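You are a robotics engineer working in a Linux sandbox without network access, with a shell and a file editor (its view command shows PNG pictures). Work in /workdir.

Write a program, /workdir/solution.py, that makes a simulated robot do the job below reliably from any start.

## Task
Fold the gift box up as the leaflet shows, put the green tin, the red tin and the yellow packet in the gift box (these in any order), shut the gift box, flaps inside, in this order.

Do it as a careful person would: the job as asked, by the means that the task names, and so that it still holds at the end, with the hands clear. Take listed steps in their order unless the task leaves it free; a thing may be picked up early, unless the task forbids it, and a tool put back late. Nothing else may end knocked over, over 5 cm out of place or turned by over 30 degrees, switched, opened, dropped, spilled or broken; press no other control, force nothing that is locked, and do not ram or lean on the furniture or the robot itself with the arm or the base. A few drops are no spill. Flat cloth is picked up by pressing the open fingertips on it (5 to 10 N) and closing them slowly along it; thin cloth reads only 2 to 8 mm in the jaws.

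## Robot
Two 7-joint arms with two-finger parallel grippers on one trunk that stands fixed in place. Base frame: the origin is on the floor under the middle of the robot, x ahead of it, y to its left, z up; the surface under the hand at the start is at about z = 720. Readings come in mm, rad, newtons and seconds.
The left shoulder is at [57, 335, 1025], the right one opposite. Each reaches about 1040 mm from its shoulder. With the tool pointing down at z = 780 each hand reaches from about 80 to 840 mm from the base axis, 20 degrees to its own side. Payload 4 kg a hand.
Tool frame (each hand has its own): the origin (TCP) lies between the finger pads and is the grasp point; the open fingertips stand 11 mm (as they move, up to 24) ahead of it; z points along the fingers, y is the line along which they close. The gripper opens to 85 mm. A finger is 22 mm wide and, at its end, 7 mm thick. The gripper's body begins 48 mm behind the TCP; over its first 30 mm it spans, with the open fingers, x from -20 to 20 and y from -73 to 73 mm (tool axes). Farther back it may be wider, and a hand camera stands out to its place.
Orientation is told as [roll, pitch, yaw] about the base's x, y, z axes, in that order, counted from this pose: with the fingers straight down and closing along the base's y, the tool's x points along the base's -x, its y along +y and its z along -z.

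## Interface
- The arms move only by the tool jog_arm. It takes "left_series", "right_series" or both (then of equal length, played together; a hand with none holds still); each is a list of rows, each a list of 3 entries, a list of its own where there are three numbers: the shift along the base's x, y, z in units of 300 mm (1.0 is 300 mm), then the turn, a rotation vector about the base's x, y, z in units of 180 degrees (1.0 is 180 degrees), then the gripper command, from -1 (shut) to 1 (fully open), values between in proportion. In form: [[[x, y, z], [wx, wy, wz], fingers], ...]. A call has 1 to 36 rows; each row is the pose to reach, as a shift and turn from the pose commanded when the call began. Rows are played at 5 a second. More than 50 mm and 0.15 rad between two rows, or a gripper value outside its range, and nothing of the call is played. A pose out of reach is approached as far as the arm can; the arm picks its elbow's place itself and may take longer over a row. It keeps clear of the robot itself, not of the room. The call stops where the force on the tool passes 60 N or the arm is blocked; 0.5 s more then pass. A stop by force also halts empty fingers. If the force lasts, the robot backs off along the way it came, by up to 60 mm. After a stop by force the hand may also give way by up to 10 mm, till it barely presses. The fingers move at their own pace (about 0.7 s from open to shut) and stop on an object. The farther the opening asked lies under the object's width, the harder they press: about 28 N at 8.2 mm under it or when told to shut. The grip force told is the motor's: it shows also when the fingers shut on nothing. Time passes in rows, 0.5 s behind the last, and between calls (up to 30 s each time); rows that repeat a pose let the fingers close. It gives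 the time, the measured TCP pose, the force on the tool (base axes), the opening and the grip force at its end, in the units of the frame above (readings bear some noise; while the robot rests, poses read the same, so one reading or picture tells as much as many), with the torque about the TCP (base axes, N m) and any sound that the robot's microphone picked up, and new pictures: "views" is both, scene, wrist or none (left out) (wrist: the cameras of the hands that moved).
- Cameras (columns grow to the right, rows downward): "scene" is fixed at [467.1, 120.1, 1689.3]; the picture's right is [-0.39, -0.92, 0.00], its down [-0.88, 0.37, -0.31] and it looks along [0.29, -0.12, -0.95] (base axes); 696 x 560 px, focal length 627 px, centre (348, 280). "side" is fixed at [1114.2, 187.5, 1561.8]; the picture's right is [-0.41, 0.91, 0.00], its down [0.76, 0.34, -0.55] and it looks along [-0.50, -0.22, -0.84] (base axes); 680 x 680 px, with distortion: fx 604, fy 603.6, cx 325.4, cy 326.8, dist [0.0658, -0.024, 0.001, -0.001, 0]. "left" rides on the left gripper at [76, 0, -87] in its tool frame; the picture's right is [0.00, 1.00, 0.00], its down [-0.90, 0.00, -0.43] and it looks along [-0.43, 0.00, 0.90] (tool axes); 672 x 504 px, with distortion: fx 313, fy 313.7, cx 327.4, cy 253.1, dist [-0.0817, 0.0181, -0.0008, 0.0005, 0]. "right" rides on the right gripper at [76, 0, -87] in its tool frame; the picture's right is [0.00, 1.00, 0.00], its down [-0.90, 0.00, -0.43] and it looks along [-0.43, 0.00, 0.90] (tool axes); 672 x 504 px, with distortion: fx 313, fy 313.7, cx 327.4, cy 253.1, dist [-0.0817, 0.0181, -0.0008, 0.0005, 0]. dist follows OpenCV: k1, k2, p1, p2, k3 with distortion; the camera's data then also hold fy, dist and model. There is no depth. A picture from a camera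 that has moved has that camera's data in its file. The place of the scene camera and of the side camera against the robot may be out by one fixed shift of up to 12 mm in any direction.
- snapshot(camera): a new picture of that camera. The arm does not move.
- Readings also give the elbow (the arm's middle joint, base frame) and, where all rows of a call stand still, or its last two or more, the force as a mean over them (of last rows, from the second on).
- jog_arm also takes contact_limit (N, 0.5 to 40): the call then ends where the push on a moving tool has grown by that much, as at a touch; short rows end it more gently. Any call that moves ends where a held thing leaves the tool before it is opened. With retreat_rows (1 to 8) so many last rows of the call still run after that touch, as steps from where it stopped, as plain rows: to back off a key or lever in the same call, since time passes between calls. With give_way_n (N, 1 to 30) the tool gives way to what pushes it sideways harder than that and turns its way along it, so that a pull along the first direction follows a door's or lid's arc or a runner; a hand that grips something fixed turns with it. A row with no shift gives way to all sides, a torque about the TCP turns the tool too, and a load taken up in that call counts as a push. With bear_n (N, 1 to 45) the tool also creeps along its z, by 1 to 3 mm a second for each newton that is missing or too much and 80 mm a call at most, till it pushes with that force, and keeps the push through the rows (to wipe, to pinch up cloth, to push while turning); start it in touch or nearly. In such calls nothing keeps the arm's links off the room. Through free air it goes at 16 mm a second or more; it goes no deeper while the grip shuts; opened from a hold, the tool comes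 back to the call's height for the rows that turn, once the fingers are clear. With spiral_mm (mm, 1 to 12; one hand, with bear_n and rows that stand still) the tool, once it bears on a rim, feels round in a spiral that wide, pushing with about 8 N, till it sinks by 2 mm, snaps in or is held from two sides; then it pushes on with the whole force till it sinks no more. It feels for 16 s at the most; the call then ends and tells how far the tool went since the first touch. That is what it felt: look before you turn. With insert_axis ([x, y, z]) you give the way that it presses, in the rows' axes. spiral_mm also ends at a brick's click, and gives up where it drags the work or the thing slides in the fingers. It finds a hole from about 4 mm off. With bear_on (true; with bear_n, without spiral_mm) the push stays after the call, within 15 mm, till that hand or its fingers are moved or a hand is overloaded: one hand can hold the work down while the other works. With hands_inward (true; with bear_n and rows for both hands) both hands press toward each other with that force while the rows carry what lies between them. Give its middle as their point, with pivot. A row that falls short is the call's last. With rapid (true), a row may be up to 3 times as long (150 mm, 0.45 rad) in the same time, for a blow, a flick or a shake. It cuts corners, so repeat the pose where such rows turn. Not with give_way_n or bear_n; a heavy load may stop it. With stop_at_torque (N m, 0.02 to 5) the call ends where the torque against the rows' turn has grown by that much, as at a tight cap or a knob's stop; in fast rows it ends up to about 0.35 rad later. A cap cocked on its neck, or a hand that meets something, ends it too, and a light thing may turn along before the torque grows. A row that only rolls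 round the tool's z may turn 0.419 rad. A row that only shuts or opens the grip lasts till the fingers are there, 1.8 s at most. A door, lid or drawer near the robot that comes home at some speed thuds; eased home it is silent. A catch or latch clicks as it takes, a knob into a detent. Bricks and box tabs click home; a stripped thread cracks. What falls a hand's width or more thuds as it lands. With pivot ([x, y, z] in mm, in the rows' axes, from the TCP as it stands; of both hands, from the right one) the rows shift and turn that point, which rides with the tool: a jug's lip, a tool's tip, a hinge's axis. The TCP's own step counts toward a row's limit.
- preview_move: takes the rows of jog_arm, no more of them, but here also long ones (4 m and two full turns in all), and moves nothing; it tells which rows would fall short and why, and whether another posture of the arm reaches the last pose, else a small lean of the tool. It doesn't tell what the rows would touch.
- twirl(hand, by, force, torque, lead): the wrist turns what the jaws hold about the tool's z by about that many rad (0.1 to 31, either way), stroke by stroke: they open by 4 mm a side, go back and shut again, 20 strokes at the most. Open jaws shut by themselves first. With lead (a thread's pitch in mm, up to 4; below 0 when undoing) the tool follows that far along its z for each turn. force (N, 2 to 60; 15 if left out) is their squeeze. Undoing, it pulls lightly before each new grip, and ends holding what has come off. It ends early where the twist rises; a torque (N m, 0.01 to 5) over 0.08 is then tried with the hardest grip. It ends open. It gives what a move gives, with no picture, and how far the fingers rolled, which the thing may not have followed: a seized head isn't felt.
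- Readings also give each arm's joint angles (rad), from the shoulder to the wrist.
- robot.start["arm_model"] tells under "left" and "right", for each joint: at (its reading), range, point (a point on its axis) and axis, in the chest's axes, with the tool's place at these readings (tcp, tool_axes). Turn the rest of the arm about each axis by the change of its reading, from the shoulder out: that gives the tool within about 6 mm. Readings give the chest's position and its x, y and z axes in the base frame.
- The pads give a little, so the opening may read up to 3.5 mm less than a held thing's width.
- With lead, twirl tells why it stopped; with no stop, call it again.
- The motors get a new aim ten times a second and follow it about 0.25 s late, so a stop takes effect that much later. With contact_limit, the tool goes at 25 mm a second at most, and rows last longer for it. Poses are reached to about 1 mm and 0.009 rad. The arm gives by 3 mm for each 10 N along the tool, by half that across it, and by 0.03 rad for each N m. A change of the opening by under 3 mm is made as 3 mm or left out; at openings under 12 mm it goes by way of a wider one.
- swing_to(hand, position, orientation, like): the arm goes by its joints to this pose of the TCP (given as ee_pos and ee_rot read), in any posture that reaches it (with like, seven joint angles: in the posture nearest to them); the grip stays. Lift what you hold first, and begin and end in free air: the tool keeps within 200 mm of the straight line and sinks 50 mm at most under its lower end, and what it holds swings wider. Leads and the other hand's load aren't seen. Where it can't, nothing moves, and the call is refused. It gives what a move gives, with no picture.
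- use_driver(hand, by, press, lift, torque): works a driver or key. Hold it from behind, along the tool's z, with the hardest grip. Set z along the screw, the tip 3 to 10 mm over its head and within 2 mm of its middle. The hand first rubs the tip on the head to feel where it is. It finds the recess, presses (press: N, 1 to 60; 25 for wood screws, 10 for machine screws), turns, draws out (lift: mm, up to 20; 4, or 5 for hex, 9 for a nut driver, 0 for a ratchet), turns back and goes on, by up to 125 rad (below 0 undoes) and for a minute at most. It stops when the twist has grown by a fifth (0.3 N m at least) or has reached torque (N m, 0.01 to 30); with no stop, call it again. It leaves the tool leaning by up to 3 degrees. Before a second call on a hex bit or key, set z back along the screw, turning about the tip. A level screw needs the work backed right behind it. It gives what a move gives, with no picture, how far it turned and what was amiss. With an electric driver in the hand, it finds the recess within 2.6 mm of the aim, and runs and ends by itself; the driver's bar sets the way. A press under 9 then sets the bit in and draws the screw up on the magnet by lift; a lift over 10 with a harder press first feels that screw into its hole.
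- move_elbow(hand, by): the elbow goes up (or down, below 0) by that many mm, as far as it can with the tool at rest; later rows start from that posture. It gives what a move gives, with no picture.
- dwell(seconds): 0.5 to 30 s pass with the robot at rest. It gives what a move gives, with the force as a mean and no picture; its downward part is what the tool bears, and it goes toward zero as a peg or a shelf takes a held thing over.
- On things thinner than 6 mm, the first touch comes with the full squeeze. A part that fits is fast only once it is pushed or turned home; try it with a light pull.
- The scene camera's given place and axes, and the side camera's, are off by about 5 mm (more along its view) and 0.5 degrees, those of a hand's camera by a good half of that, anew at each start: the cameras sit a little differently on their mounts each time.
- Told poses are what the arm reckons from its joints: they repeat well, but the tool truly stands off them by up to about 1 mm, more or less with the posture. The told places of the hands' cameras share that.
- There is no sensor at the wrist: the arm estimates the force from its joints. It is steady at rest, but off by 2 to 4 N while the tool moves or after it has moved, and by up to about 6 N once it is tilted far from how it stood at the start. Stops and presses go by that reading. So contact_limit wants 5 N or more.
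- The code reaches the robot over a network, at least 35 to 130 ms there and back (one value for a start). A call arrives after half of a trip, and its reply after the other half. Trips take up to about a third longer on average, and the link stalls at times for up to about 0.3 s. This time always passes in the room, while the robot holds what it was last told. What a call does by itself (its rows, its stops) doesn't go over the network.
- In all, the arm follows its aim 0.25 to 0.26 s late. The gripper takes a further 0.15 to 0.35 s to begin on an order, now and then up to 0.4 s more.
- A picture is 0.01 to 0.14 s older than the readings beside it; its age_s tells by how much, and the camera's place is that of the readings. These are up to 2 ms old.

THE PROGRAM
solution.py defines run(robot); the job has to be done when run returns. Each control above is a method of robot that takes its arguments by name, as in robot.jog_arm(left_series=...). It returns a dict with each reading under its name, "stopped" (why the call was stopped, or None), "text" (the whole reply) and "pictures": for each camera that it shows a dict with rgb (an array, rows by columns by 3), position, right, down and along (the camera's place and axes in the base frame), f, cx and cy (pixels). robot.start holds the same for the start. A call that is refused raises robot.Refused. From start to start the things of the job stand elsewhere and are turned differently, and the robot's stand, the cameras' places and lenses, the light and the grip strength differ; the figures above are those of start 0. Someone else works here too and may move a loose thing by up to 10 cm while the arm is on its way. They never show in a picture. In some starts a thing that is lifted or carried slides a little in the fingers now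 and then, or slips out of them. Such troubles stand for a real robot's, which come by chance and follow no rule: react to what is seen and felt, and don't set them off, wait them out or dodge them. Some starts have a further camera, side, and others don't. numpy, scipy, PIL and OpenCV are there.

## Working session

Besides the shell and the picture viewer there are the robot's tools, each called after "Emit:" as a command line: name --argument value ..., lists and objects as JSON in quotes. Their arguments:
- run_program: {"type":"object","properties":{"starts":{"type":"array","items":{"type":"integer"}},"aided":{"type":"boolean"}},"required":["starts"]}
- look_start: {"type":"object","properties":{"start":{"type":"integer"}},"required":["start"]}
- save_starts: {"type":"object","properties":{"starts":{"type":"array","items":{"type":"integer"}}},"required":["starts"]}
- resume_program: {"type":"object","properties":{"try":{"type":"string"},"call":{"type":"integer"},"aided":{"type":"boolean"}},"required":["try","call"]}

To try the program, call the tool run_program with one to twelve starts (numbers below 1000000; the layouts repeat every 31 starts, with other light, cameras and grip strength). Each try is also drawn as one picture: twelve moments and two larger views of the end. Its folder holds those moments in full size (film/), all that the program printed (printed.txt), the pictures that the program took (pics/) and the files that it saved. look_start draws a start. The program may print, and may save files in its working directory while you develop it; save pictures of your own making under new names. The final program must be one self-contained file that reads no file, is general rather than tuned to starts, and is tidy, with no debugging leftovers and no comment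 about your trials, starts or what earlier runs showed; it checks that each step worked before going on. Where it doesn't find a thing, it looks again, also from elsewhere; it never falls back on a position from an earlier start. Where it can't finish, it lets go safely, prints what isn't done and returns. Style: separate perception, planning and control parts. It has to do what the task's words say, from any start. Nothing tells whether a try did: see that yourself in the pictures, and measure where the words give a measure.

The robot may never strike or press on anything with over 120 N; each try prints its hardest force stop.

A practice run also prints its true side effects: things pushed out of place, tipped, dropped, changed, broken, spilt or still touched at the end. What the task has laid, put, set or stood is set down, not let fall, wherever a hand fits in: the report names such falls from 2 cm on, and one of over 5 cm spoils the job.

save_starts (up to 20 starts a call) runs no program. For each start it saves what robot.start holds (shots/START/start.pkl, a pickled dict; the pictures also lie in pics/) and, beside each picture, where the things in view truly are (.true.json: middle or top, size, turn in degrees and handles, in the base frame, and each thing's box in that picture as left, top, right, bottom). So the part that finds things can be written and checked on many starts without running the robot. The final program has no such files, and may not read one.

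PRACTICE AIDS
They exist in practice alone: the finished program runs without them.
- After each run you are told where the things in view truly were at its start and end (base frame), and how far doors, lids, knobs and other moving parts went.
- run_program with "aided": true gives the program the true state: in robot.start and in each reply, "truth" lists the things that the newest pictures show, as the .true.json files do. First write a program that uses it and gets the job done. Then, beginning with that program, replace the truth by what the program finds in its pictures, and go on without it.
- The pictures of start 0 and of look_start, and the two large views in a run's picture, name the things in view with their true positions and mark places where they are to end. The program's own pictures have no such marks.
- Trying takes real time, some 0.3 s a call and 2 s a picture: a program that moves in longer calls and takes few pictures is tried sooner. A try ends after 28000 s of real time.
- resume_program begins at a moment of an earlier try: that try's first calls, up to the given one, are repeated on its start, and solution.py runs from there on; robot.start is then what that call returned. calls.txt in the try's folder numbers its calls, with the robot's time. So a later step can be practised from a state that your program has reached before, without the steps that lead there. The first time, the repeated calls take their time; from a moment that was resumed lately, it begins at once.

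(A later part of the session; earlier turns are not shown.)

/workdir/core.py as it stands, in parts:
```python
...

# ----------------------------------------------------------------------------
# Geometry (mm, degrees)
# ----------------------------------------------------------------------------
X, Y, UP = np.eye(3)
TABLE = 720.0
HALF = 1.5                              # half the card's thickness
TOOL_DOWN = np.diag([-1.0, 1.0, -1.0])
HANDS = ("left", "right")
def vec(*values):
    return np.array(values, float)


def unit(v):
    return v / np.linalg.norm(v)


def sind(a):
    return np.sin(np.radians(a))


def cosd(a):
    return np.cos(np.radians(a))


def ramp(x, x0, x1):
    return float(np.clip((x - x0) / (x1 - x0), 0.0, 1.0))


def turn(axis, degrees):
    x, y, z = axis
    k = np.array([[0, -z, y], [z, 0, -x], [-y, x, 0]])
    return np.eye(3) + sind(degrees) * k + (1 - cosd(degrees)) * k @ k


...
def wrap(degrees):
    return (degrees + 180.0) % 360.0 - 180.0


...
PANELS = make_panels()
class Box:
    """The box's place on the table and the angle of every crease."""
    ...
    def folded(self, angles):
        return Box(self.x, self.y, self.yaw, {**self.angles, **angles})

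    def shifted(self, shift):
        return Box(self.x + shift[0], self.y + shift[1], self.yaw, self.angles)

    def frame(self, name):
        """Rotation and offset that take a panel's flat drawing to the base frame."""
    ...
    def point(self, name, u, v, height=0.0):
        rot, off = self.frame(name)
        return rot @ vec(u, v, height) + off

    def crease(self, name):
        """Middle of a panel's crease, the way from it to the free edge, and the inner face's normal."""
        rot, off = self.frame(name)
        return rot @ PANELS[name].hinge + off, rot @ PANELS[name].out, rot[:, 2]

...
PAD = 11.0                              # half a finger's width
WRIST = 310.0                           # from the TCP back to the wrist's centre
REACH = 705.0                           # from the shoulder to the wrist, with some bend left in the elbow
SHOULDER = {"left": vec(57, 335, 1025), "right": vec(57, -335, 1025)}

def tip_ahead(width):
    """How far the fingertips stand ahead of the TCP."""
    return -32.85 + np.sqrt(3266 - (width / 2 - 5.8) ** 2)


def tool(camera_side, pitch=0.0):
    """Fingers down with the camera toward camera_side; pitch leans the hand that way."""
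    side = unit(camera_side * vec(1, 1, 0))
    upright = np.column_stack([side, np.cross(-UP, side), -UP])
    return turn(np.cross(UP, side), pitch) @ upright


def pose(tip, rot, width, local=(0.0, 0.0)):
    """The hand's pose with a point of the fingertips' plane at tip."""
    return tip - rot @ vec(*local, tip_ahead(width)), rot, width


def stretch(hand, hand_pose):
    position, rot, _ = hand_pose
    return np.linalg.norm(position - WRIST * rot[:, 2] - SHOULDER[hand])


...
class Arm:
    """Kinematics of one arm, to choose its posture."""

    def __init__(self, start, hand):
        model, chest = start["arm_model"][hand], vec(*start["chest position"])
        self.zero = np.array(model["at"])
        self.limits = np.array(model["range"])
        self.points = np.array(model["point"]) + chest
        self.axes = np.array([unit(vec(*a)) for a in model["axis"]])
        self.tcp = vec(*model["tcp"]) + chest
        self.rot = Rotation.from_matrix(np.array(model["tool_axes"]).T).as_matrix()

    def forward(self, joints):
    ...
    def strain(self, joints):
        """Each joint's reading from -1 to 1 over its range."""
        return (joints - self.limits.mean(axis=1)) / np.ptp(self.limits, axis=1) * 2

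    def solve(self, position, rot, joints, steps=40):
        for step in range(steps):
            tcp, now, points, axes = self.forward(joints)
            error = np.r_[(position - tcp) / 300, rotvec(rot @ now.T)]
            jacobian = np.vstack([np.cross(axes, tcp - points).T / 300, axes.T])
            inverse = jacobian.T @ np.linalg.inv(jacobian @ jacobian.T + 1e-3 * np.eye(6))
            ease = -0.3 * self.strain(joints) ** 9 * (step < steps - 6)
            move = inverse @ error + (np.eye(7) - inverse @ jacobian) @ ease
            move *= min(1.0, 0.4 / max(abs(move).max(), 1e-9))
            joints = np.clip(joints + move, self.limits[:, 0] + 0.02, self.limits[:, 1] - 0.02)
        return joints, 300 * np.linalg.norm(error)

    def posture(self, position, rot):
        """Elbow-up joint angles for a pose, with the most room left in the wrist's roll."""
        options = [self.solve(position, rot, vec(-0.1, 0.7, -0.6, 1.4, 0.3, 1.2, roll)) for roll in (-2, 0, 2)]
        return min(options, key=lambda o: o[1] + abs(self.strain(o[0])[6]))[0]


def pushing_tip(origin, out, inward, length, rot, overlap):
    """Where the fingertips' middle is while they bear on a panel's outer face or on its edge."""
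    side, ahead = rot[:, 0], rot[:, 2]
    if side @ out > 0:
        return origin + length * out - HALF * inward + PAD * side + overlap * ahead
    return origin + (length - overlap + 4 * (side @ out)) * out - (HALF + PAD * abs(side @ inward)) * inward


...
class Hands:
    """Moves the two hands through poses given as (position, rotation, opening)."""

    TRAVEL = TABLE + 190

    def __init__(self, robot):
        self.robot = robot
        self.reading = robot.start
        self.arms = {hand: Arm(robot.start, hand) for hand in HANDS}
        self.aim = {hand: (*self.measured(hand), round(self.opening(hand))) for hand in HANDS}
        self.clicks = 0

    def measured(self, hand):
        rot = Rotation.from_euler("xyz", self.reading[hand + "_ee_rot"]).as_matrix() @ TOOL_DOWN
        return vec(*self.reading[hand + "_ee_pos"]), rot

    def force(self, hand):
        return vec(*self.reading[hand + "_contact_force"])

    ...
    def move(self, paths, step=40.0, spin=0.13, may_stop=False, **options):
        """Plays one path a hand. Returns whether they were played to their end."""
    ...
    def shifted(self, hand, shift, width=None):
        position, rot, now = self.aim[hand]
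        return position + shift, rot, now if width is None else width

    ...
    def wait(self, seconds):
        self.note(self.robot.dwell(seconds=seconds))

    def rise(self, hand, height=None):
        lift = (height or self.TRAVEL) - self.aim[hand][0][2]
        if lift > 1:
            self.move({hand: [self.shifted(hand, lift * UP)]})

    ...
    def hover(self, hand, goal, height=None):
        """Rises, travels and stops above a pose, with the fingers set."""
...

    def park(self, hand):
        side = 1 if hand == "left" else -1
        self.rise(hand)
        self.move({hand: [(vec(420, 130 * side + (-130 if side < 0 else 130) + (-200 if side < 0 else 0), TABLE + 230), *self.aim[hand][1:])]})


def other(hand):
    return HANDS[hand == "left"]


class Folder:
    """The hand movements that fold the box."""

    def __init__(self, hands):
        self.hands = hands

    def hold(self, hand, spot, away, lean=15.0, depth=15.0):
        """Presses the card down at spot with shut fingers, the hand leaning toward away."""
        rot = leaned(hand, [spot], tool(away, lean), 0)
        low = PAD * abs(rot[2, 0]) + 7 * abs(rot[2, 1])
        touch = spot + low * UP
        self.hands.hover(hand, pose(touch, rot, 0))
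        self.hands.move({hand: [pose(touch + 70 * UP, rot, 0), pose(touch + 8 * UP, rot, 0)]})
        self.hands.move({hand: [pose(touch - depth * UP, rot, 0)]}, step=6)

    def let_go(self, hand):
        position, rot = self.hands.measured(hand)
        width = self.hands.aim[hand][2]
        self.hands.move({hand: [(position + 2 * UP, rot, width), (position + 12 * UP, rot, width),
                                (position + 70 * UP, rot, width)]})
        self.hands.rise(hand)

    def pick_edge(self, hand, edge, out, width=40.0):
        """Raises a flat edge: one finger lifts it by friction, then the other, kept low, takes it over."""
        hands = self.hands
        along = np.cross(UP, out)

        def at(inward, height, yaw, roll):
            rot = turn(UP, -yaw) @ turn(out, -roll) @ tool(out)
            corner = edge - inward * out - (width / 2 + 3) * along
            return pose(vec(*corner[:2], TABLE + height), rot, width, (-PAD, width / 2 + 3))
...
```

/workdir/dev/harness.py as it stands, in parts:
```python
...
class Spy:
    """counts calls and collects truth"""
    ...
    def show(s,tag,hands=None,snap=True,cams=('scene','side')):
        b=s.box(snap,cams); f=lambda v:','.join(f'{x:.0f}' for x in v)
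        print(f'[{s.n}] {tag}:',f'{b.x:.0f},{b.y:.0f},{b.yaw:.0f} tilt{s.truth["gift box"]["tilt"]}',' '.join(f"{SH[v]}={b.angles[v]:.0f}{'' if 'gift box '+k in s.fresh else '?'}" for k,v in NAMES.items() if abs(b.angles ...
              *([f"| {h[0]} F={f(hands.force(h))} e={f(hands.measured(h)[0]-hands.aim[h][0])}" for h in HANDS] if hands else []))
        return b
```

View /workdir/runs/016_start9/film.png

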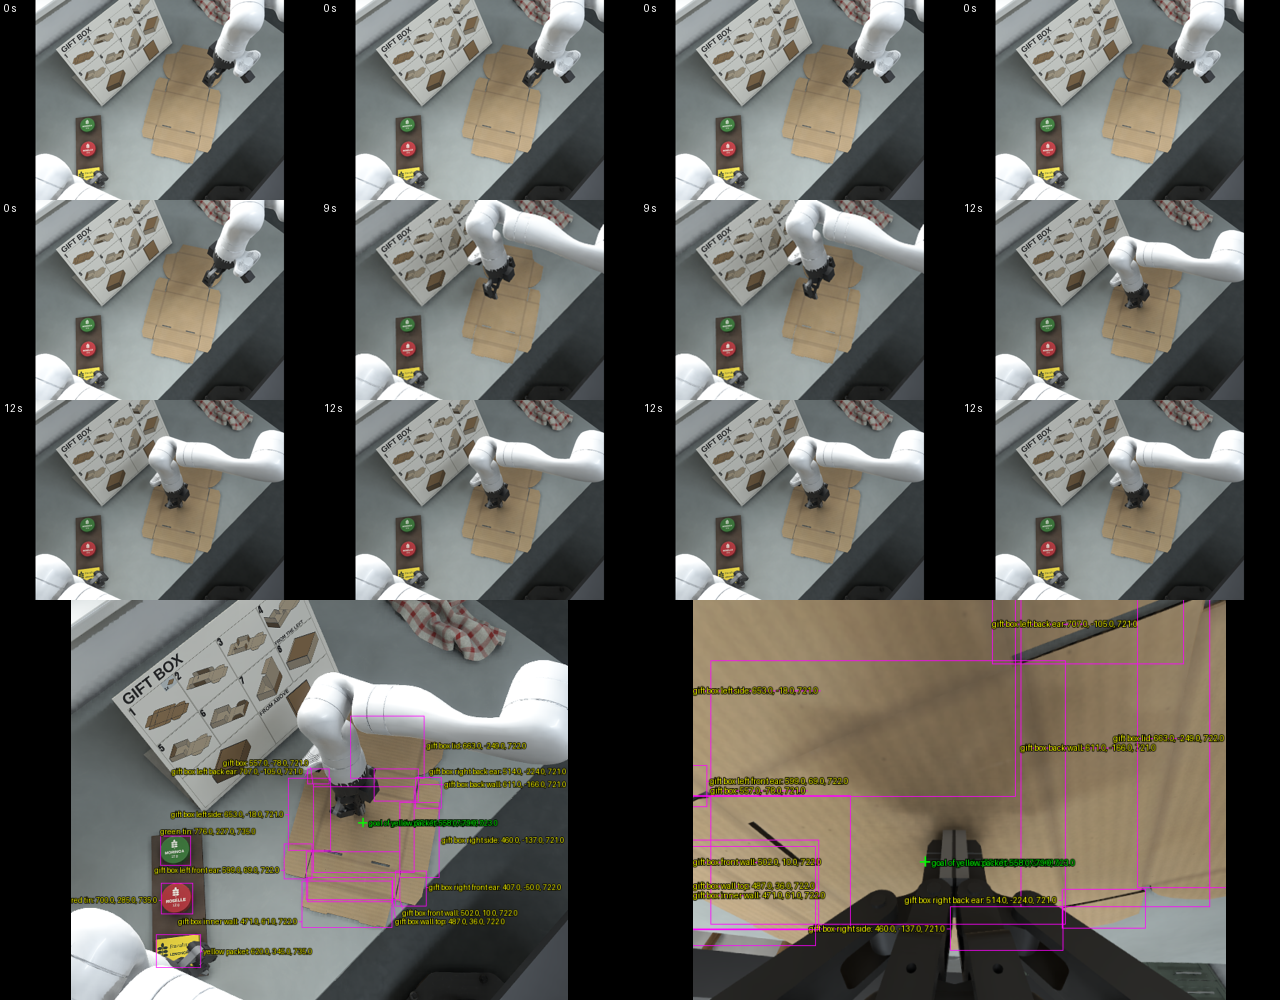

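```bash
cd /workdir && cat > dev/clear.py <<'E'
import sys; sys.path.insert(0,'/workdir')
import numpy as np, pickle, json, glob, functools
from core import *
from scipy.spatial import cKDTree
def boxpts(x,y,z,s=4.):
    g=[np.linspace(a,b,max(2,int(abs(b-a)/s)+2)) for a,b in(x,y,z)]
    P=np.stack(np.meshgrid(*g,indexing='ij'),-1); m=np.zeros(P.shape[:3],bool)
    m[[0,-1]]=m[:,[0,-1]]=m[:,:,[0,-1]]=True
    return P[m]
@functools.lru_cache(None)
def grip_pts(w):
    a=tip_ahead(w); h=w/2; parts={}
    f=[boxpts((-11,11),(h,h+7),(a-38,a),2.5),boxpts((-11,11),(h+7,h+13),(a-45,a-7),3)]
    l=[]
    for t in np.linspace(0,1,5): 
        y=h+13+15*t; z=a-30-15*t; l.append(boxpts((-13,13),(h+3,y),(z-3,z)))
    ymax=62+11*w/85
    for t in np.linspace(0,1,7):
        y=h+28+(ymax-h-28)*t; z=a-45+(-66-(a-45))*t; l.append(boxpts((-19,19),(y-25,y),(z-4,z),5))
    m=lambda P:np.vstack([P,P*[1,-1,1]])
    parts['finger']=m(np.vstack(f)); parts['link']=m(np.vstack(l))
    parts['body']=np.vstack([boxpts((-20,20),(-40,40),(-78,-48),6),boxpts((-20,20),(-ymax,ymax),(-90,-66),6),boxpts((-55,40),(-42,42),(-150,-82),6)])
    parts['cam']=np.vstack([boxpts((60,97),(-45,45),(-118,-82),6),boxpts((40,70),(-20,20),(-150,-110),6)])
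    return parts
def hand_pts(P):
    p,R,w=P
    return {k:v@R.T+p for k,v in grip_pts(round(w)).items()}
def seg(a,b,n=14): return a+np.linspace(0,1,n)[:,None]*(b-a)
def arm_spheres(arm,q):
    t,R,pts,ax=arm.forward(q)
    return np.vstack([seg(pts[1],pts[3]),seg(pts[3],pts[5]),seg(pts[5],t-175*R[:,2],6)])
RAD=47
def pair(Pl,Pr,arms=None,ql=None,qr=None):
    A=hand_pts(Pl);B=hand_pts(Pr); a=np.vstack(list(A.values())); b=np.vstack(list(B.values()))
    ta,tb=cKDTree(a),cKDTree(b)
    d={'hh':ta.query(b)[0].min()}
    if arms:
        sa=arm_spheres(arms['left'],ql); sb=arm_spheres(arms['right'],qr)
        d['ha']=min(ta.query(sb)[0].min(),tb.query(sa)[0].min())-RAD
        d['aa']=cKDTree(sa).query(sb)[0].min()-2*RAD
    return d
@functools.lru_cache(None)
def panel_pts(name):
    o=PANELS[name].outline[:,:2]; lo,hi=o.min(0),o.max(0)
    g=np.stack(np.meshgrid(np.arange(lo[0],hi[0],2.5),np.arange(lo[1],hi[1],2.5)),-1).reshape(-1,2)
    g=g[[cv2.pointPolygonTest(o.astype(np.float32),tuple(map(float,p)),False)>=0 for p in g]]
    e=np.vstack([seg(a,b,int(np.linalg.norm(b-a)/2)+2) for a,b in zip(o,np.roll(o,1,0))])
    g=np.vstack([g,e]); return np.c_[g,np.zeros(len(g))]
def card(P,box,skip=(),lim=15):
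    H=hand_pts(P); out={}
    for n in PANELS:
        if n in skip: continue
        R,o=box.frame(n); t=cKDTree(panel_pts(n)@R.T+o)
        for k,v in H.items():
            d=t.query(v,distance_upper_bound=lim+2)[0].min()-1.5
            if d<lim: out[n+'/'+k]=round(d,1)
    for k,v in H.items():
        if v[:,2].min()-TABLE<lim and k!='finger': out['table/'+k]=round(v[:,2].min()-TABLE,1)
    return out
def start(s): return pickle.load(open(f'/workdir/shots/{s}/start.pkl','rb'))
def truth(s):
    T={}
    for f in glob.glob(f'/workdir/shots/{s}/pics/*.true.json'):
        d=json.load(open(f))
        for x in (d if isinstance(d,list) else d['things']): T[x['name']]=x
    return T
def tbox(s):
    b=truth(s)['gift box']; return Box(*b['centre'][:2],b['yaw'])
E
python3 - <<'E'
import sys; sys.path.insert(0,'/workdir/dev')
from clear import *
for s in range(0,31,3):
    st=start(s); print(s,st['left_ee_pos'],st['left_joint angles'],st['right_ee_pos'],st['right_joint angles'])
st=start(9)
for h in HANDS:
    arm=Arm(st,h); sg=1 if h=='left' else -1
    for p in [(450,-100,750),(600,-200,750),(700,-200,750)]:
        for yaw in (-38,0,38,180):
            R=turn(UP,yaw)@TOOL_DOWN; q=arm.posture(vec(*p),R); t,_,pts,_=arm.forward(q)
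            print(h,p,yaw,np.round(q,2),np.round(pts[3]),round(np.linalg.norm(t-p),1))
E
```

```text
0 [468.3, 275.6, 1022.0] [-0.571, 0.457, -1.045, 1.593, 0.407, 1.328, 2.613] [518.1, -163.7, 1004.1] [-0.072, 0.553, -0.705, 1.382, 0.36, 1.333, 2.498]
3 [452.9, 300.3, 1048.8] [-0.387, 0.265, -0.597, 1.592, 0.152, 1.332, 2.911] [451.6, -87.6, 1054.9] [0.257, 0.405, -0.454, 1.363, 0.175, 1.412, 2.436]
6 [505.8, 198.7, 1021.4] [-0.12, 0.469, -0.637, 1.426, 0.279, 1.339, 2.611] [576.5, -246.7, 962.1] [-0.34, 0.773, -0.991, 1.325, 0.639, 1.372, 2.506]
9 [517.0, 354.1, 993.1] [0.496, 0.48, 0.848, 1.552, -0.372, 1.278, -2.737] [514.8, -175.0, 983.1] [-0.136, 0.574, -0.77, 1.452, 0.405, 1.278, 2.471]
12 [518.5, 161.6, 1037.0] [0.075, 0.483, -0.456, 1.306, 0.209, 1.4, 2.625] [563.3, -328.7, 956.1] [-0.557, 0.775, -1.075, 1.412, 0.681, 1.354, 2.604]
15 [497.9, 218.8, 978.4] [-0.452, 0.726, -1.262, 1.553, 0.7, 1.379, 2.269] [439.6, -134.6, 1058.7] [0.002, 0.356, -0.675, 1.464, 0.222, 1.396, 2.457]
18 [506.0, 198.6, 1003.3] [-0.112, 0.482, -0.62, 1.464, 0.284, 1.29, 2.604] [473.8, -266.7, 1055.3] [-0.641, 0.599, -1.367, 1.489, 0.586, 1.524, 2.426]
21 [455.5, 417.2, 1063.6] [0.66, 0.414, 1.299, 1.564, -0.4, 1.468, -2.482] [531.9, -112.3, 978.4] [0.147, 0.606, -0.501, 1.314, 0.288, 1.293, 2.489]
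24 [513.4, 176.4, 1045.3] [-0.049, 0.489, -0.621, 1.312, 0.278, 1.429, 2.585] [475.4, -263.4, 1014.7] [-0.639, 0.681, -1.403, 1.58, 0.675, 1.457, 2.334]
27 [495.3, 223.9, 982.5] [-0.391, 0.592, -1.028, 1.562, 0.522, 1.286, 2.431] [514.7, -174.6, 1024.1] [-0.08, 0.517, -0.679, 1.361, 0.321, 1.375, 2.545]
30 [427.1, 172.0, 1061.1] [-0.086, 0.279, -0.648, 1.543, 0.171, 1.374, 2.564] [547.6, -277.2, 972.5] [-0.442, 0.689, -0.993, 1.431, 0.581, 1.332, 2.56]
left (450, -100, 750) -38 [ 0.41  1.17 -0.92  1.31  0.95  1.11  2.37] [ 416.  182. 1194.] 0.0
left (450, -100, 750) 0 [ 0.4   1.2  -0.97  1.31  1.    1.15  1.68] [ 423.  187. 1184.] 0.0
left (450, -100, 750) 38 [ 0.44  1.14 -0.85  1.31  0.88  1.08  1.08] [ 408.  176. 1205.] 0.0
left (450, -100, 750) 180 [ 0.93  0.96  0.18  1.34 -0.19  0.86 -0.7 ] [ 272.   57. 1265.] 0.0
left (600, -200, 750) -38 [ 0.7   1.57  0.84  0.05 -0.88  1.7  -3.03] [ 387.   65. 1019.] 106.3
left (600, -200, 750) 0 [ 0.91  1.65 -0.88  0.05  0.91  1.8   2.62] [323.   3. 998.] 172.5
left (600, -200, 750) 38 [ 0.9   1.67 -0.73  0.05  0.77  1.88  1.97] [325.   5. 985.] 197.9
left (600, -200, 750) 180 [ 0.7   1.66  0.5   0.05 -0.54  1.92 -0.96] [385.  66. 982.] 200.8
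left (700, -200, 750) -38 [ 0.52  1.89  0.31  0.05 -0.62  2.02 -3.03] [410. 137. 893.] 391.3
left (700, -200, 750) 0 [ 0.51  1.79  0.13  0.05 -0.61  2.01 -3.03] [420. 134. 931.] 320.2
left (700, -200, 750) 38 [ 0.55  1.68  0.3   0.05 -0.6   1.67 -3.03] [420. 118. 979.] 204.4
left (700, -200, 750) 180 [ 0.61  1.92  0.27  0.05 -0.3   2.02 -0.98] [387. 109. 879.] 432.0
right (450, -100, 750) -38 [ 0.02  0.97 -0.83  1.82  0.97  0.83  1.12] [ 404. -331. 1268.] 0.0
right (450, -100, 750) 0 [-0.05  1.05 -0.99  1.81  1.1   0.95  1.69] [ 421. -357. 1239.] 0.0
right (450, -100, 750) 38 [ 0.93  0.84  0.62  1.85 -0.74  0.69 -2.36] [ 253.  -81. 1304.] 0.0
right (450, -100, 750) 180 [ 0.63  0.76  0.15  1.84 -0.2   0.55 -0.35] [ 299. -163. 1328.] 0.0
right (600, -200, 750) -38 [-0.2   1.12 -0.87  1.42  0.93  1.04  1.61] [ 427. -412. 1214.] 0.0
right (600, -200, 750) 0 [-0.26  1.2  -1.05  1.42  1.09  1.16  2.19] [ 435. -439. 1181.] 0.0
right (600, -200, 750) 38 [ 0.51  0.95  0.5   1.46 -0.54  0.87 -2.32] [ 365. -167. 1265.] 0.0
right (600, -200, 750) 180 [ 0.31  0.91  0.14  1.45 -0.16  0.79 -0.11] [ 379. -232. 1281.] 0.0
right (700, -200, 750) -38 [-0.09  1.26 -0.86  0.94  0.87  1.24  1.87] [ 457. -375. 1156.] 0.0
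right (700, -200, 750) 0 [-0.14  1.34 -1.09  0.93  1.09  1.34  2.46] [ 463. -396. 1125.] 0.0
right (700, -200, 750) 38 [ 0.39  1.14  0.5   0.97 -0.51  1.13 -2.42] [ 417. -188. 1196.] 0.0
right (700, -200, 750) 180 [ 0.25  1.11  0.13  0.96 -0.13  1.07 -0.13] [ 427. -242. 1210.] 0.0
```

```bash
cd /workdir && python3 - <<'E'
import re
s=open('core.py').read()
s=s.replace('''            ease = -0.3 * self.strain(joints) ** 9 * (step < steps - 6)
''','''            ease = -0.3 * self.strain(joints) ** 15
            ease[2] += 0.5 * (self.ELBOW_OUT - joints[2])
            ease *= step < steps - 6
''')
s=s.replace('''    """Kinematics of one arm, to choose its posture."""
''','''    """Kinematics of one arm, to choose its posture."""

    ELBOW_OUT = -0.7
''')
s=s.replace("return min(options, key=lambda o: o[1] + abs(self.strain(o[0])[6]))[0]","return min(options, key=lambda o: o[1] + abs(self.strain(o[0])[6]) + abs(o[0][2] - self.ELBOW_OUT))[0]")
open('core.py','w').write(s)
E
cat > dev/t1.py <<'E'
import sys; sys.path.insert(0,'/workdir/dev')
from clear import *
def keys(box,name,offset,angs,pitch,width=40):
    origin,out,_=box.folded({name:0}).crease(name); L=PANELS[name].length; origin=origin+offset*np.cross(UP,out); R=[]
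    for a in angs:
        rot=tool(out,pitch*ramp(a,10,40)); way,n=cosd(a)*out+sind(a)*UP,cosd(a)*UP-sind(a)*out
        R.append(pose(pushing_tip(origin,way,n,L,rot,4.5+9.5*ramp(a,10,70)),rot,width))
    R.append((R[0][0]+160*UP,R[0][1],width)); R.append((R[-2][0]+40*out+140*UP,R[-2][1],width))
    return R
st=start(0); arms={h:Arm(st,h) for h in HANDS}
for s in range(31):
    box=tbox(s); line=f'{s:2d} {box.x:.0f},{box.y:.0f},{wrap(box.yaw-180):+.0f} '
    for worker in HANDS:
        holder=other(worker); sg=1 if holder=='left' else -1
        K=keys(box,'near side',0,(0,135),20)
        if max(stretch(worker,k) for k in K[:2])>715: line+=f'| {worker} far {max(stretch(worker,k) for k in K[:2]):.0f} '; continue
        Q=[arms[worker].posture(*k[:2]) for k in K]
        best=None
        for lean in (25,35,45):
          for d in (-30,0,30,60):
            away=turn(UP,-sg*d)@(sg*Y)
            rot=turn(np.cross(UP,away),lean)@tool(np.cross(away,UP)*sg)
            H=pose(box.point('base',-15,0,6),rot,0)
            if stretch(holder,H)>705: continue
            qh=arms[holder].posture(*H[:2])
            m=min(min((pair(H,k,arms,qh,q) if holder=='left' else pair(k,H,arms,q,qh)).values()) for k,q in zip(K,Q))
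            if best is None or m>best[0]+3: best=(round(m),lean,d,round(stretch(holder,H)))
        line+=f'| {worker} j7={Q[0][6]:.1f},{Q[1][6]:.1f} j3={Q[0][2]:.1f} {best} '
    print(line,flush=True)
E
time python3 dev/t1.py
```

```text
 0 633,-46,+19 | left j7=1.6,1.3 j3=-0.7 (22, 35, 30, 698) | right j7=2.3,1.9 j3=-0.7 (48, 45, 0, 610) 
 1 611,-227,+13 | left far 722 | right j7=2.3,1.8 j3=-0.7 (43, 45, 0, 657) 
 2 614,-198,+14 | left j7=1.7,1.5 j3=-0.7 (46, 45, 30, 695) | right j7=2.3,1.8 j3=-0.7 (44, 45, 0, 645) 
 3 607,6,+13 | left j7=1.6,1.3 j3=-0.7 (47, 45, 30, 700) | right j7=2.1,1.7 j3=-0.7 (63, 45, 30, 696) 
 4 565,-190,+0 | left j7=1.8,1.5 j3=-0.7 (62, 35, 60, 691) | right j7=1.8,1.2 j3=-0.7 (29, 45, 0, 601) 
 5 664,-76,-36 | left j7=2.7,2.4 j3=-0.7 (63, 45, 0, 622) | right j7=1.4,1.2 j3=-0.7 (0, 35, 0, 660) 
 6 502,-182,-5 | left j7=1.7,1.4 j3=-0.7 (63, 35, 60, 629) | right j7=1.4,0.9 j3=-0.7 (54, 45, 30, 661) 
 7 609,-257,+24 | left far 774 | right j7=2.6,2.3 j3=-0.7 (53, 45, 0, 668) 
 8 501,-244,+1 | left j7=1.7,1.4 j3=-0.7 (62, 35, 60, 625) | right j7=1.6,1.0 j3=-0.7 (60, 45, 30, 691) 
 9 556,-78,+32 | left j7=1.2,1.0 j3=-0.7 (40, 35, 60, 699) | right j7=2.4,1.8 j3=-0.7 (62, 35, 30, 653) 
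10 636,-271,-38 | left j7=2.7,2.5 j3=-0.7 (63, 35, 30, 696) | right j7=1.5,1.1 j3=-0.7 (-1, 45, 0, 705) 
11 610,-30,-30 | left j7=2.4,2.1 j3=-0.7 (62, 35, 30, 675) | right j7=1.4,1.1 j3=-0.7 (10, 25, 30, 684) 
12 593,-228,-15 | left j7=2.1,1.9 j3=-0.7 (63, 45, 30, 679) | right j7=1.7,1.2 j3=-0.7 (10, 45, 0, 645) 
13 626,-162,-1 | left j7=1.9,1.7 j3=-0.7 (43, 35, 30, 680) | right j7=2.0,1.5 j3=-0.7 (28, 45, 0, 643) 
14 603,-38,-1 | left j7=1.8,1.5 j3=-0.7 (60, 45, 30, 688) | right j7=1.8,1.4 j3=-0.7 (58, 45, 30, 702) 
15 590,-144,+27 | left j7=1.4,1.3 j3=-0.7 (32, 45, 30, 667) | right j7=2.5,2.0 j3=-0.7 (56, 45, 0, 598) 
16 638,-196,-23 | left j7=2.3,2.1 j3=-0.7 (62, 35, 30, 692) | right j7=1.6,1.2 j3=-0.7 (1, 35, 0, 688) 
17 641,-48,-31 | left j7=2.5,2.2 j3=-0.7 (62, 35, 30, 702) | right j7=1.4,1.2 j3=-0.7 (-2, 25, 0, 647) 
18 564,-159,-6 | left j7=1.8,1.5 j3=-0.7 (63, 35, 60, 693) | right j7=1.7,1.2 j3=-0.7 (36, 35, 30, 701) 
19 572,-220,+9 | left j7=1.7,1.5 j3=-0.7 (50, 45, 30, 657) | right j7=2.1,1.5 j3=-0.7 (39, 45, 0, 620) 
20 595,-168,+6 | left j7=1.7,1.5 j3=-0.7 (53, 45, 30, 675) | right j7=2.0,1.5 j3=-0.7 (35, 45, 0, 616) 
21 614,11,+21 | left j7=1.5,1.2 j3=-0.7 (20, 35, 30, 693) | right j7=2.2,1.8 j3=-0.7 (61, 35, 30, 684) 
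22 664,-268,-17 | left far 726 | right j7=1.9,1.5 j3=-0.7 (-14, 35, -30, 687) 
23 624,-63,+15 | left j7=1.6,1.4 j3=-0.7 (27, 35, 30, 687) | right j7=2.2,1.8 j3=-0.7 (45, 45, 0, 606) 
24 555,-235,-28 | left j7=2.3,2.0 j3=-0.7 (65, 35, 60, 678) | right j7=1.3,0.9 j3=-0.7 (1, 25, 0, 672) 
25 652,-148,-24 | left j7=2.4,2.1 j3=-0.7 (53, 45, 0, 614) | right j7=1.6,1.3 j3=-0.7 (1, 25, 0, 701) 
26 486,-71,-5 | left j7=1.6,1.2 j3=-0.7 (63, 35, 60, 633) | right j7=1.3,0.9 j3=-0.7 (62, 35, 60, 685) 
27 545,-75,-11 | left j7=1.8,1.5 j3=-0.7 (63, 35, 60, 688) | right j7=1.5,1.1 j3=-0.7 (48, 45, 30, 658) 
28 648,-274,+2 | left far 756 | right j7=2.3,1.8 j3=-0.7 (1, 35, -30, 676) 
29 653,-85,-3 | left j7=2.0,1.7 j3=-0.7 (32, 45, 0, 614) | right j7=1.9,1.5 j3=-0.7 (25, 45, 0, 641) 
30 586,-176,+3 | left j7=1.8,1.5 j3=-0.7 (56, 45, 30, 666) | right j7=1.9,1.4 j3=-0.7 (32, 45, 0, 612) 
real	0m56.715s
user	0m56.522s
sys	0m0.368s
```

```bash
cd /workdir && python3 - <<'E'
s=open('core.py').read()
old=s[s.index("def pushing_tip("):s.index("def pushing_tip(")]
add='''def balls(hand, hand_pose):
    """Centres and radii of balls that stand for a hand and its forearm; the first four are the fingers."""
    position, rot, width = hand_pose
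    tip, gap = tip_ahead(width), width / 2
    paired = [(0, gap + 3, tip - 11, 12), (0, gap + 6, tip - 28, 13), (0, gap + 12, tip - 45, 18),
              (0, 42 + gap / 4, -62, 23), (78, 24, -100, 26)]
    local = np.array([(x, s * y, z, r) for x, y, z, r in paired for s in (1, -1)]
                     + [(0, 0, -75, 34), (-8, 0, -120, 50)] + [(0, 0, -z, 47) for z in (170, 215, 260, WRIST)])
    centres = local[:, :3] @ rot.T + position
    wrist, shoulder = centres[-1], SHOULDER[hand]
    span = min(np.linalg.norm(wrist - shoulder), UPPER_ARM + FOREARM - 1)
    ahead = unit(wrist - shoulder)
    run = (span ** 2 + UPPER_ARM ** 2 - FOREARM ** 2) / (2 * span)
    raised = turn(ahead, -25 * np.sign(shoulder[1])) @ unit(UP - ahead[2] * ahead)
    elbow = shoulder + run * ahead + np.sqrt(UPPER_ARM ** 2 - run ** 2) * raised
    return np.vstack([centres, np.linspace(wrist, elbow, 7)[1:]]), np.r_[local[:, 3], [47] * 6]


def clearance(first, second):
    return (cdist(first[0], second[0]) - first[1][:, None] - second[1]).min()


def joined(sets):
    return np.vstack([s[0] for s in sets]), np.concatenate([s[1] for s in sets])


def card_balls(box):
    """Points of the panels that stand up from the table."""
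    points = []
    for name, panel in PANELS.items():
        rot, off = box.frame(name)
        rim = np.linspace(panel.outline, np.roll(panel.outline, 1, axis=0), 12).reshape(-1, 3)
        points += [(rim.mean(axis=0) + k * (rim - rim.mean(axis=0))) @ rot.T + off for k in (0.5, 1)]
    points = np.vstack(points + [vec(0, 0, 3000)])
    points = points[points[:, 2] > TABLE + 6]
    return points, np.full(len(points), HALF)


def holding_pose(hand, arm, spot, work, boxes):
    """The best way to press on spot while the other hand goes through the poses in work. Returns (room, pose)."""
    worker = joined([balls(other(hand), p) for p in work])
    card = joined([card_balls(box) for box in boxes])
    options = []
    for lean, toward, camera in product((10, 20, 30, 38, 45), range(0, 360, 20), range(0, 360, 30)):
        rot = turn(turn(UP, toward) @ Y, lean) @ tool(turn(UP, camera) @ X)
        option = pose(spot + (PAD * abs(rot[2, 0]) + 7 * abs(rot[2, 1])) * UP, rot, 0)
        if stretch(hand, option) > REACH - 5:
            continue
        centres, radii = body = balls(hand, option)
        table = (centres[6:, 2] - radii[6:]).min() - TABLE
        room = min(clearance(body, worker), 2 * clearance(body, card) + 15, 2 * table)
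        options.append((min(room, 50) + 0.05 * room - 0.3 * lean, room, option))
    for _, room, option in sorted(options, key=lambda o: -o[0])[:40]:
        if abs(arm.strain(arm.posture(*option[:2]))).max() < 0.9:
            return room, option
    return -np.inf, None


'''
s=s.replace("def pushing_tip(",add+"def pushing_tip(")
s=s.replace("import numpy as np\nimport cv2\n","from itertools import product\n\nimport cv2\nimport numpy as np\nfrom scipy.spatial.distance import cdist\n")
s=s.replace('''def other(hand):
    return HANDS[hand == "left"]


''','')
s=s.replace('''def tip_ahead(''','''def other(hand):
    return HANDS[hand == "left"]


def tip_ahead(''')
s=s.replace("REACH = 705.0 ","UPPER_ARM, FOREARM = 421.0, 314.0\nREACH = 705.0 ")
open('core.py','w').write(s)
E
cat > dev/t1.py <<'E'
import sys,time; sys.path.insert(0,'/workdir/dev')
from clear import *
def keys(box,name,offset,angs,pitch,width=40):
    origin,out,_=box.folded({name:0}).crease(name); L=PANELS[name].length; origin=origin+offset*np.cross(UP,out); R=[]
    for a in angs:
        rot=tool(out,pitch*ramp(a,10,40)); way,n=cosd(a)*out+sind(a)*UP,cosd(a)*UP-sind(a)*out
        R.append(pose(pushing_tip(origin,way,n,L,rot,4.5+9.5*ramp(a,10,70)),rot,width))
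    R.append((R[0][0]+160*UP,R[0][1],width)); R.append((R[-2][0]+40*out+140*UP,R[-2][1],width))
    return R
st=start(0); arms={h:Arm(st,h) for h in HANDS}
for h in HANDS:
    P=pose(vec(550,-100,730),tool(-X),0); q=arms[h].posture(*P[:2]); print(arms[h].forward(q)[2][3].round(),balls(h,P)[0][-1].round())
for s in (0,1,5,7,10,13,22,26,28,29):
    box=tbox(s); line=f'{s:2d} {box.x:.0f},{box.y:.0f},{wrap(box.yaw-180):+.0f} '; t0=time.time()
    for worker in HANDS:
      for off in (-40,0,40):
        holder=other(worker)
        K=keys(box,'near side',off,(0,135),20)
        if max(stretch(worker,k) for k in K[:2])>710: continue
        room,H=holding_pose(holder,arms[holder],box.point('base',-15,off,HALF),K,[box.folded({'near side':a}) for a in (90,135)])
        if H is None: continue
        Q=[arms[worker].posture(*k[:2]) for k in K];qh=arms[holder].posture(*H[:2])
        m=min(min((pair(H,k,arms,qh,q) if holder=='left' else pair(k,H,arms,q,qh)).values()) for k,q in zip(K,Q))
        line+=f'| {worker[0]}{off} {room:.0f}/{m:.0f} l{np.degrees(np.arccos(-H[1][2,2])):.0f} '
    print(line,round(time.time()-t0,1),flush=True)
E
time python3 dev/t1.py
```

```text
[ 413.  159. 1177.] [ 387.  135. 1194.]
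[ 416. -316. 1249.] [ 398. -285. 1267.]
 0 633,-46,+19 | l-40 53/38 l38 | l0 47/29 l30 | l40 47/29 l30 | r-40 57/33 l20 | r0 48/22 l20 | r40 48/22 l20  2.3
 1 611,-227,+13 | l-40 54/35 l30 | r-40 61/30 l30 | r0 50/59 l45 | r40 42/24 l38  1.5
 5 664,-76,-36 | l-40 58/29 l20 | l0 63/37 l20 | l40 66/42 l20 | r-40 -11/-19 l30 | r0 7/2 l30 | r40 7/2 l30  2.1
 7 609,-257,+24 | r-40 65/50 l30 | r0 51/20 l30 | r40 57/36 l38  1.0
10 636,-271,-38 | l-40 63/40 l20 | l0 66/42 l20 | l40 66/42 l20 | r-40 -19/-17 l38 | r0 -22/-18 l38 | r40 -22/-18 l38  2.1
13 626,-162,-1 | l-40 59/32 l20 | l0 59/32 l20 | l40 56/32 l20 | r-40 51/31 l38 | r0 51/31 l38 | r40 50/38 l45  2.4
22 664,-268,-17 | l-40 57/33 l20 | r-40 -2/1 l45 | r0 -2/1 l45 | r40 -17/-16 l38  1.4
26 486,-71,-5 | l-40 66/41 l20 | l0 66/41 l20 | l40 66/41 l20 | r-40 66/41 l20 | r0 66/41 l20 | r40 63/38 l20  2.6
28 648,-274,+2 | r-40 28/6 l38 | r0 30/16 l45 | r40 -2/0 l38  0.9
29 653,-85,-3 | l-40 52/22 l20 | l0 52/22 l20 | l40 52/22 l20 | r-40 48/26 l38 | r0 48/26 l38 | r40 48/26 l38  2.3
real	0m19.086s
user	0m19.143s
sys	0m0.088s
```

```bash
cd /workdir && python3 - <<'E'
s=open('core.py').read()
s=s.replace("-25 * np.sign","-33 * np.sign")
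i=s.index("# ----------------------------------------------------------------------------\n# Control")
plan='''class Raising:
    """Poses that raise a panel's free edge from the table and bend the panel over its crease.

    An edge lifted by friction alone soon slips off. So one finger lifts it a little, then the
    other one, kept low, takes it over from below.
    """

    WIDTH = 40.0
    PRELOAD = 7.0

    def __init__(self, box, name, offset=0.0, pitch=20.0):
        origin, self.out, _ = box.folded({name: 0}).crease(name)
        self.along = np.cross(UP, self.out)
        self.origin = origin + offset * self.along
        self.length = PANELS[name].length
        self.first = np.degrees(np.arcsin(9.0 / self.length))
        self.pitch = pitch

    def at_edge(self, inward, height, yaw=8.0, roll=0.0):
        rot = turn(UP, -yaw) @ turn(self.out, -roll) @ tool(self.out)
        side = self.WIDTH / 2 + 3
        corner = self.origin + (self.length - inward) * self.out - side * self.along
        return pose(vec(*corner[:2], TABLE + height), rot, self.WIDTH, (-PAD, side))

    def hand_over(self, inward):
        return ([self.at_edge(inward, -0.7)] + [self.at_edge(inward, roll, 8, roll) for roll in (2, 4, 6, 8, 10)]
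                + [self.at_edge(inward, 10, yaw, 10) for yaw in (6, 4, 2, 0)])

    def at(self, angle, inward=PRELOAD):
        part = ramp(angle, self.first, self.first + 30)
        rot = tool(self.out, self.pitch * part)
        way, normal = cosd(angle) * self.out + sind(angle) * UP, cosd(angle) * UP - sind(angle) * self.out
        length = self.length - self.PRELOAD * (1 - ramp(angle + self.pitch, 35, 65))
        origin = self.origin - (inward - self.PRELOAD) * self.out
        tip = pushing_tip(origin, way, normal, length, rot, 4.5 + 9.5 * ramp(angle, self.first, 70))
        return pose(tip, turn(self.out, -10 * (1 - part)) @ rot, self.WIDTH)

    def arc(self, start, end, inward=PRELOAD):
        return [self.at(a, inward) for a in np.linspace(start, end, int(abs(end - start) / 5) + 2)]

    def outline(self, angle):
        """The poses that bound the room which the hand needs."""
        return [self.at_edge(-8, 0), self.at_edge(-8, 170), self.at(angle), self.at(90), raised(self.at(angle / 2), 140)]


'''
s=s[:i]+plan+s[i:]
s=s.replace('''def stretch(''','''def raised(hand_pose, height):
    return hand_pose[0] + height * UP, *hand_pose[1:]


def stretch(''')
s=s.replace("raised = turn(ahead","bend = turn(ahead").replace("** 2) * raised","** 2) * bend")
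i=s.index("    def park(self, hand):")
s=s[:i]+'''    def park(self, hand):
        self.rise(hand)
        self.move({hand: [(self.PARKED[hand], *self.aim[hand][1:])]})


class Folder:
    """The hand movements that fold the box."""

    def __init__(self, hands, look):
        self.hands = hands
        self.look = look

    def hold(self, hand, touch, depth=15.0):
        """Presses the card down with shut fingers."""
        self.hands.hover(hand, touch)
        self.hands.move({hand: [raised(touch, 70), raised(touch, 8)]})
        self.hands.move({hand: [raised(touch, -depth)]}, step=6)

    def let_go(self, hand):
        now = (*self.hands.measured(hand), self.hands.aim[hand][2])
        self.hands.move({hand: [raised(now, 2), raised(now, 12), raised(now, 70)]})
        self.hands.rise(hand)

    def pick_edge(self, hand, plan):
        """Brings a finger to bear on a flat edge. Returns how far it has to reach in for a firm push."""
        hands = self.hands
        hands.move({hand: [plan.at_edge(-8, 70), plan.at_edge(-8, 8)]})
        hands.move({hand: [plan.at_edge(-8, -0.7)]}, step=4)
        rest = hands.force(hand)
        holder = other(hand)
        hands.move({hand: [plan.at_edge(9, -0.7)] * 2,
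                    holder: [hands.shifted(holder, 0)] * 2 + [hands.shifted(holder, 4 * plan.out)]}, step=4)
        push = (hands.force(hand) - rest) @ plan.out
        print('push', push.round(1), 'rest', rest)
        return 9 + np.clip(9 - push, -3, 6)

    def fold_up(self, hand, plan, angle, seconds=12):
        """Raises a panel from the table and bends it to angle."""
        hands = self.hands
        inward = self.pick_edge(hand, plan)
        hands.move({hand: plan.hand_over(inward) + plan.arc(plan.first + 4, angle, inward)}, spin=0.08)
        hands.wait(seconds)
        self.report('bent')
        back = plan.arc(angle, angle / 2 - 2)[::2]
        hands.move({hand: back + [(back[-1][0] + 6 * plan.out + 40 * UP, *back[-1][1:])]})
        hands.rise(hand)

    def fold_near_side(self):
        box, name, angle = self.look(), "near side", 135
        options = []
        for hand, offset in product(HANDS, (0, -40, 40)):
            work = Raising(box, name, offset).outline(angle)
            if max(stretch(hand, p) for p in work) < REACH + 5:
                room, touch = holding_pose(other(hand), self.hands.arms[other(hand)], box.point("base", -15, offset, HALF),
                                           work, [box.folded({name: a}) for a in (90, angle)])
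                options.append((min(room, 55) - abs(offset) / 10, hand, offset, touch))
        room, hand, offset, touch = max(options, key=lambda o: o[0])
        print(room, hand, offset)
        self.hands.park(hand)
        self.hold(other(hand), touch)
        self.hands.hover(hand, Raising(box, name, offset).at_edge(-8, 0))
        self.fold_up(hand, Raising(self.look(), name, offset), angle)
        self.report('done')
        self.let_go(other(hand))

    def report(self, tag):
        pass
'''
s=s.replace('''    TRAVEL = TABLE + 190
''','''    TRAVEL = TABLE + 190
    PARKED = {"left": vec(380, 360, 980), "right": vec(380, -560, 980)}
''')
open('core.py','w').write(s)
E
cat > solution.py <<'E'
import sys; sys.path.insert(0,'/workdir/dev')
from harness import *
def run(robot):
    spy=Spy(robot); hands=Hands(spy); f=Folder(hands,lambda: spy.show('look',hands))
    f.report=lambda tag: spy.show(tag,hands)
    try:
        f.fold_near_side()
        spy.show('free',hands)
    except Trouble as e: print('TROUBLE',e)
E
```

```text
(no output)
```

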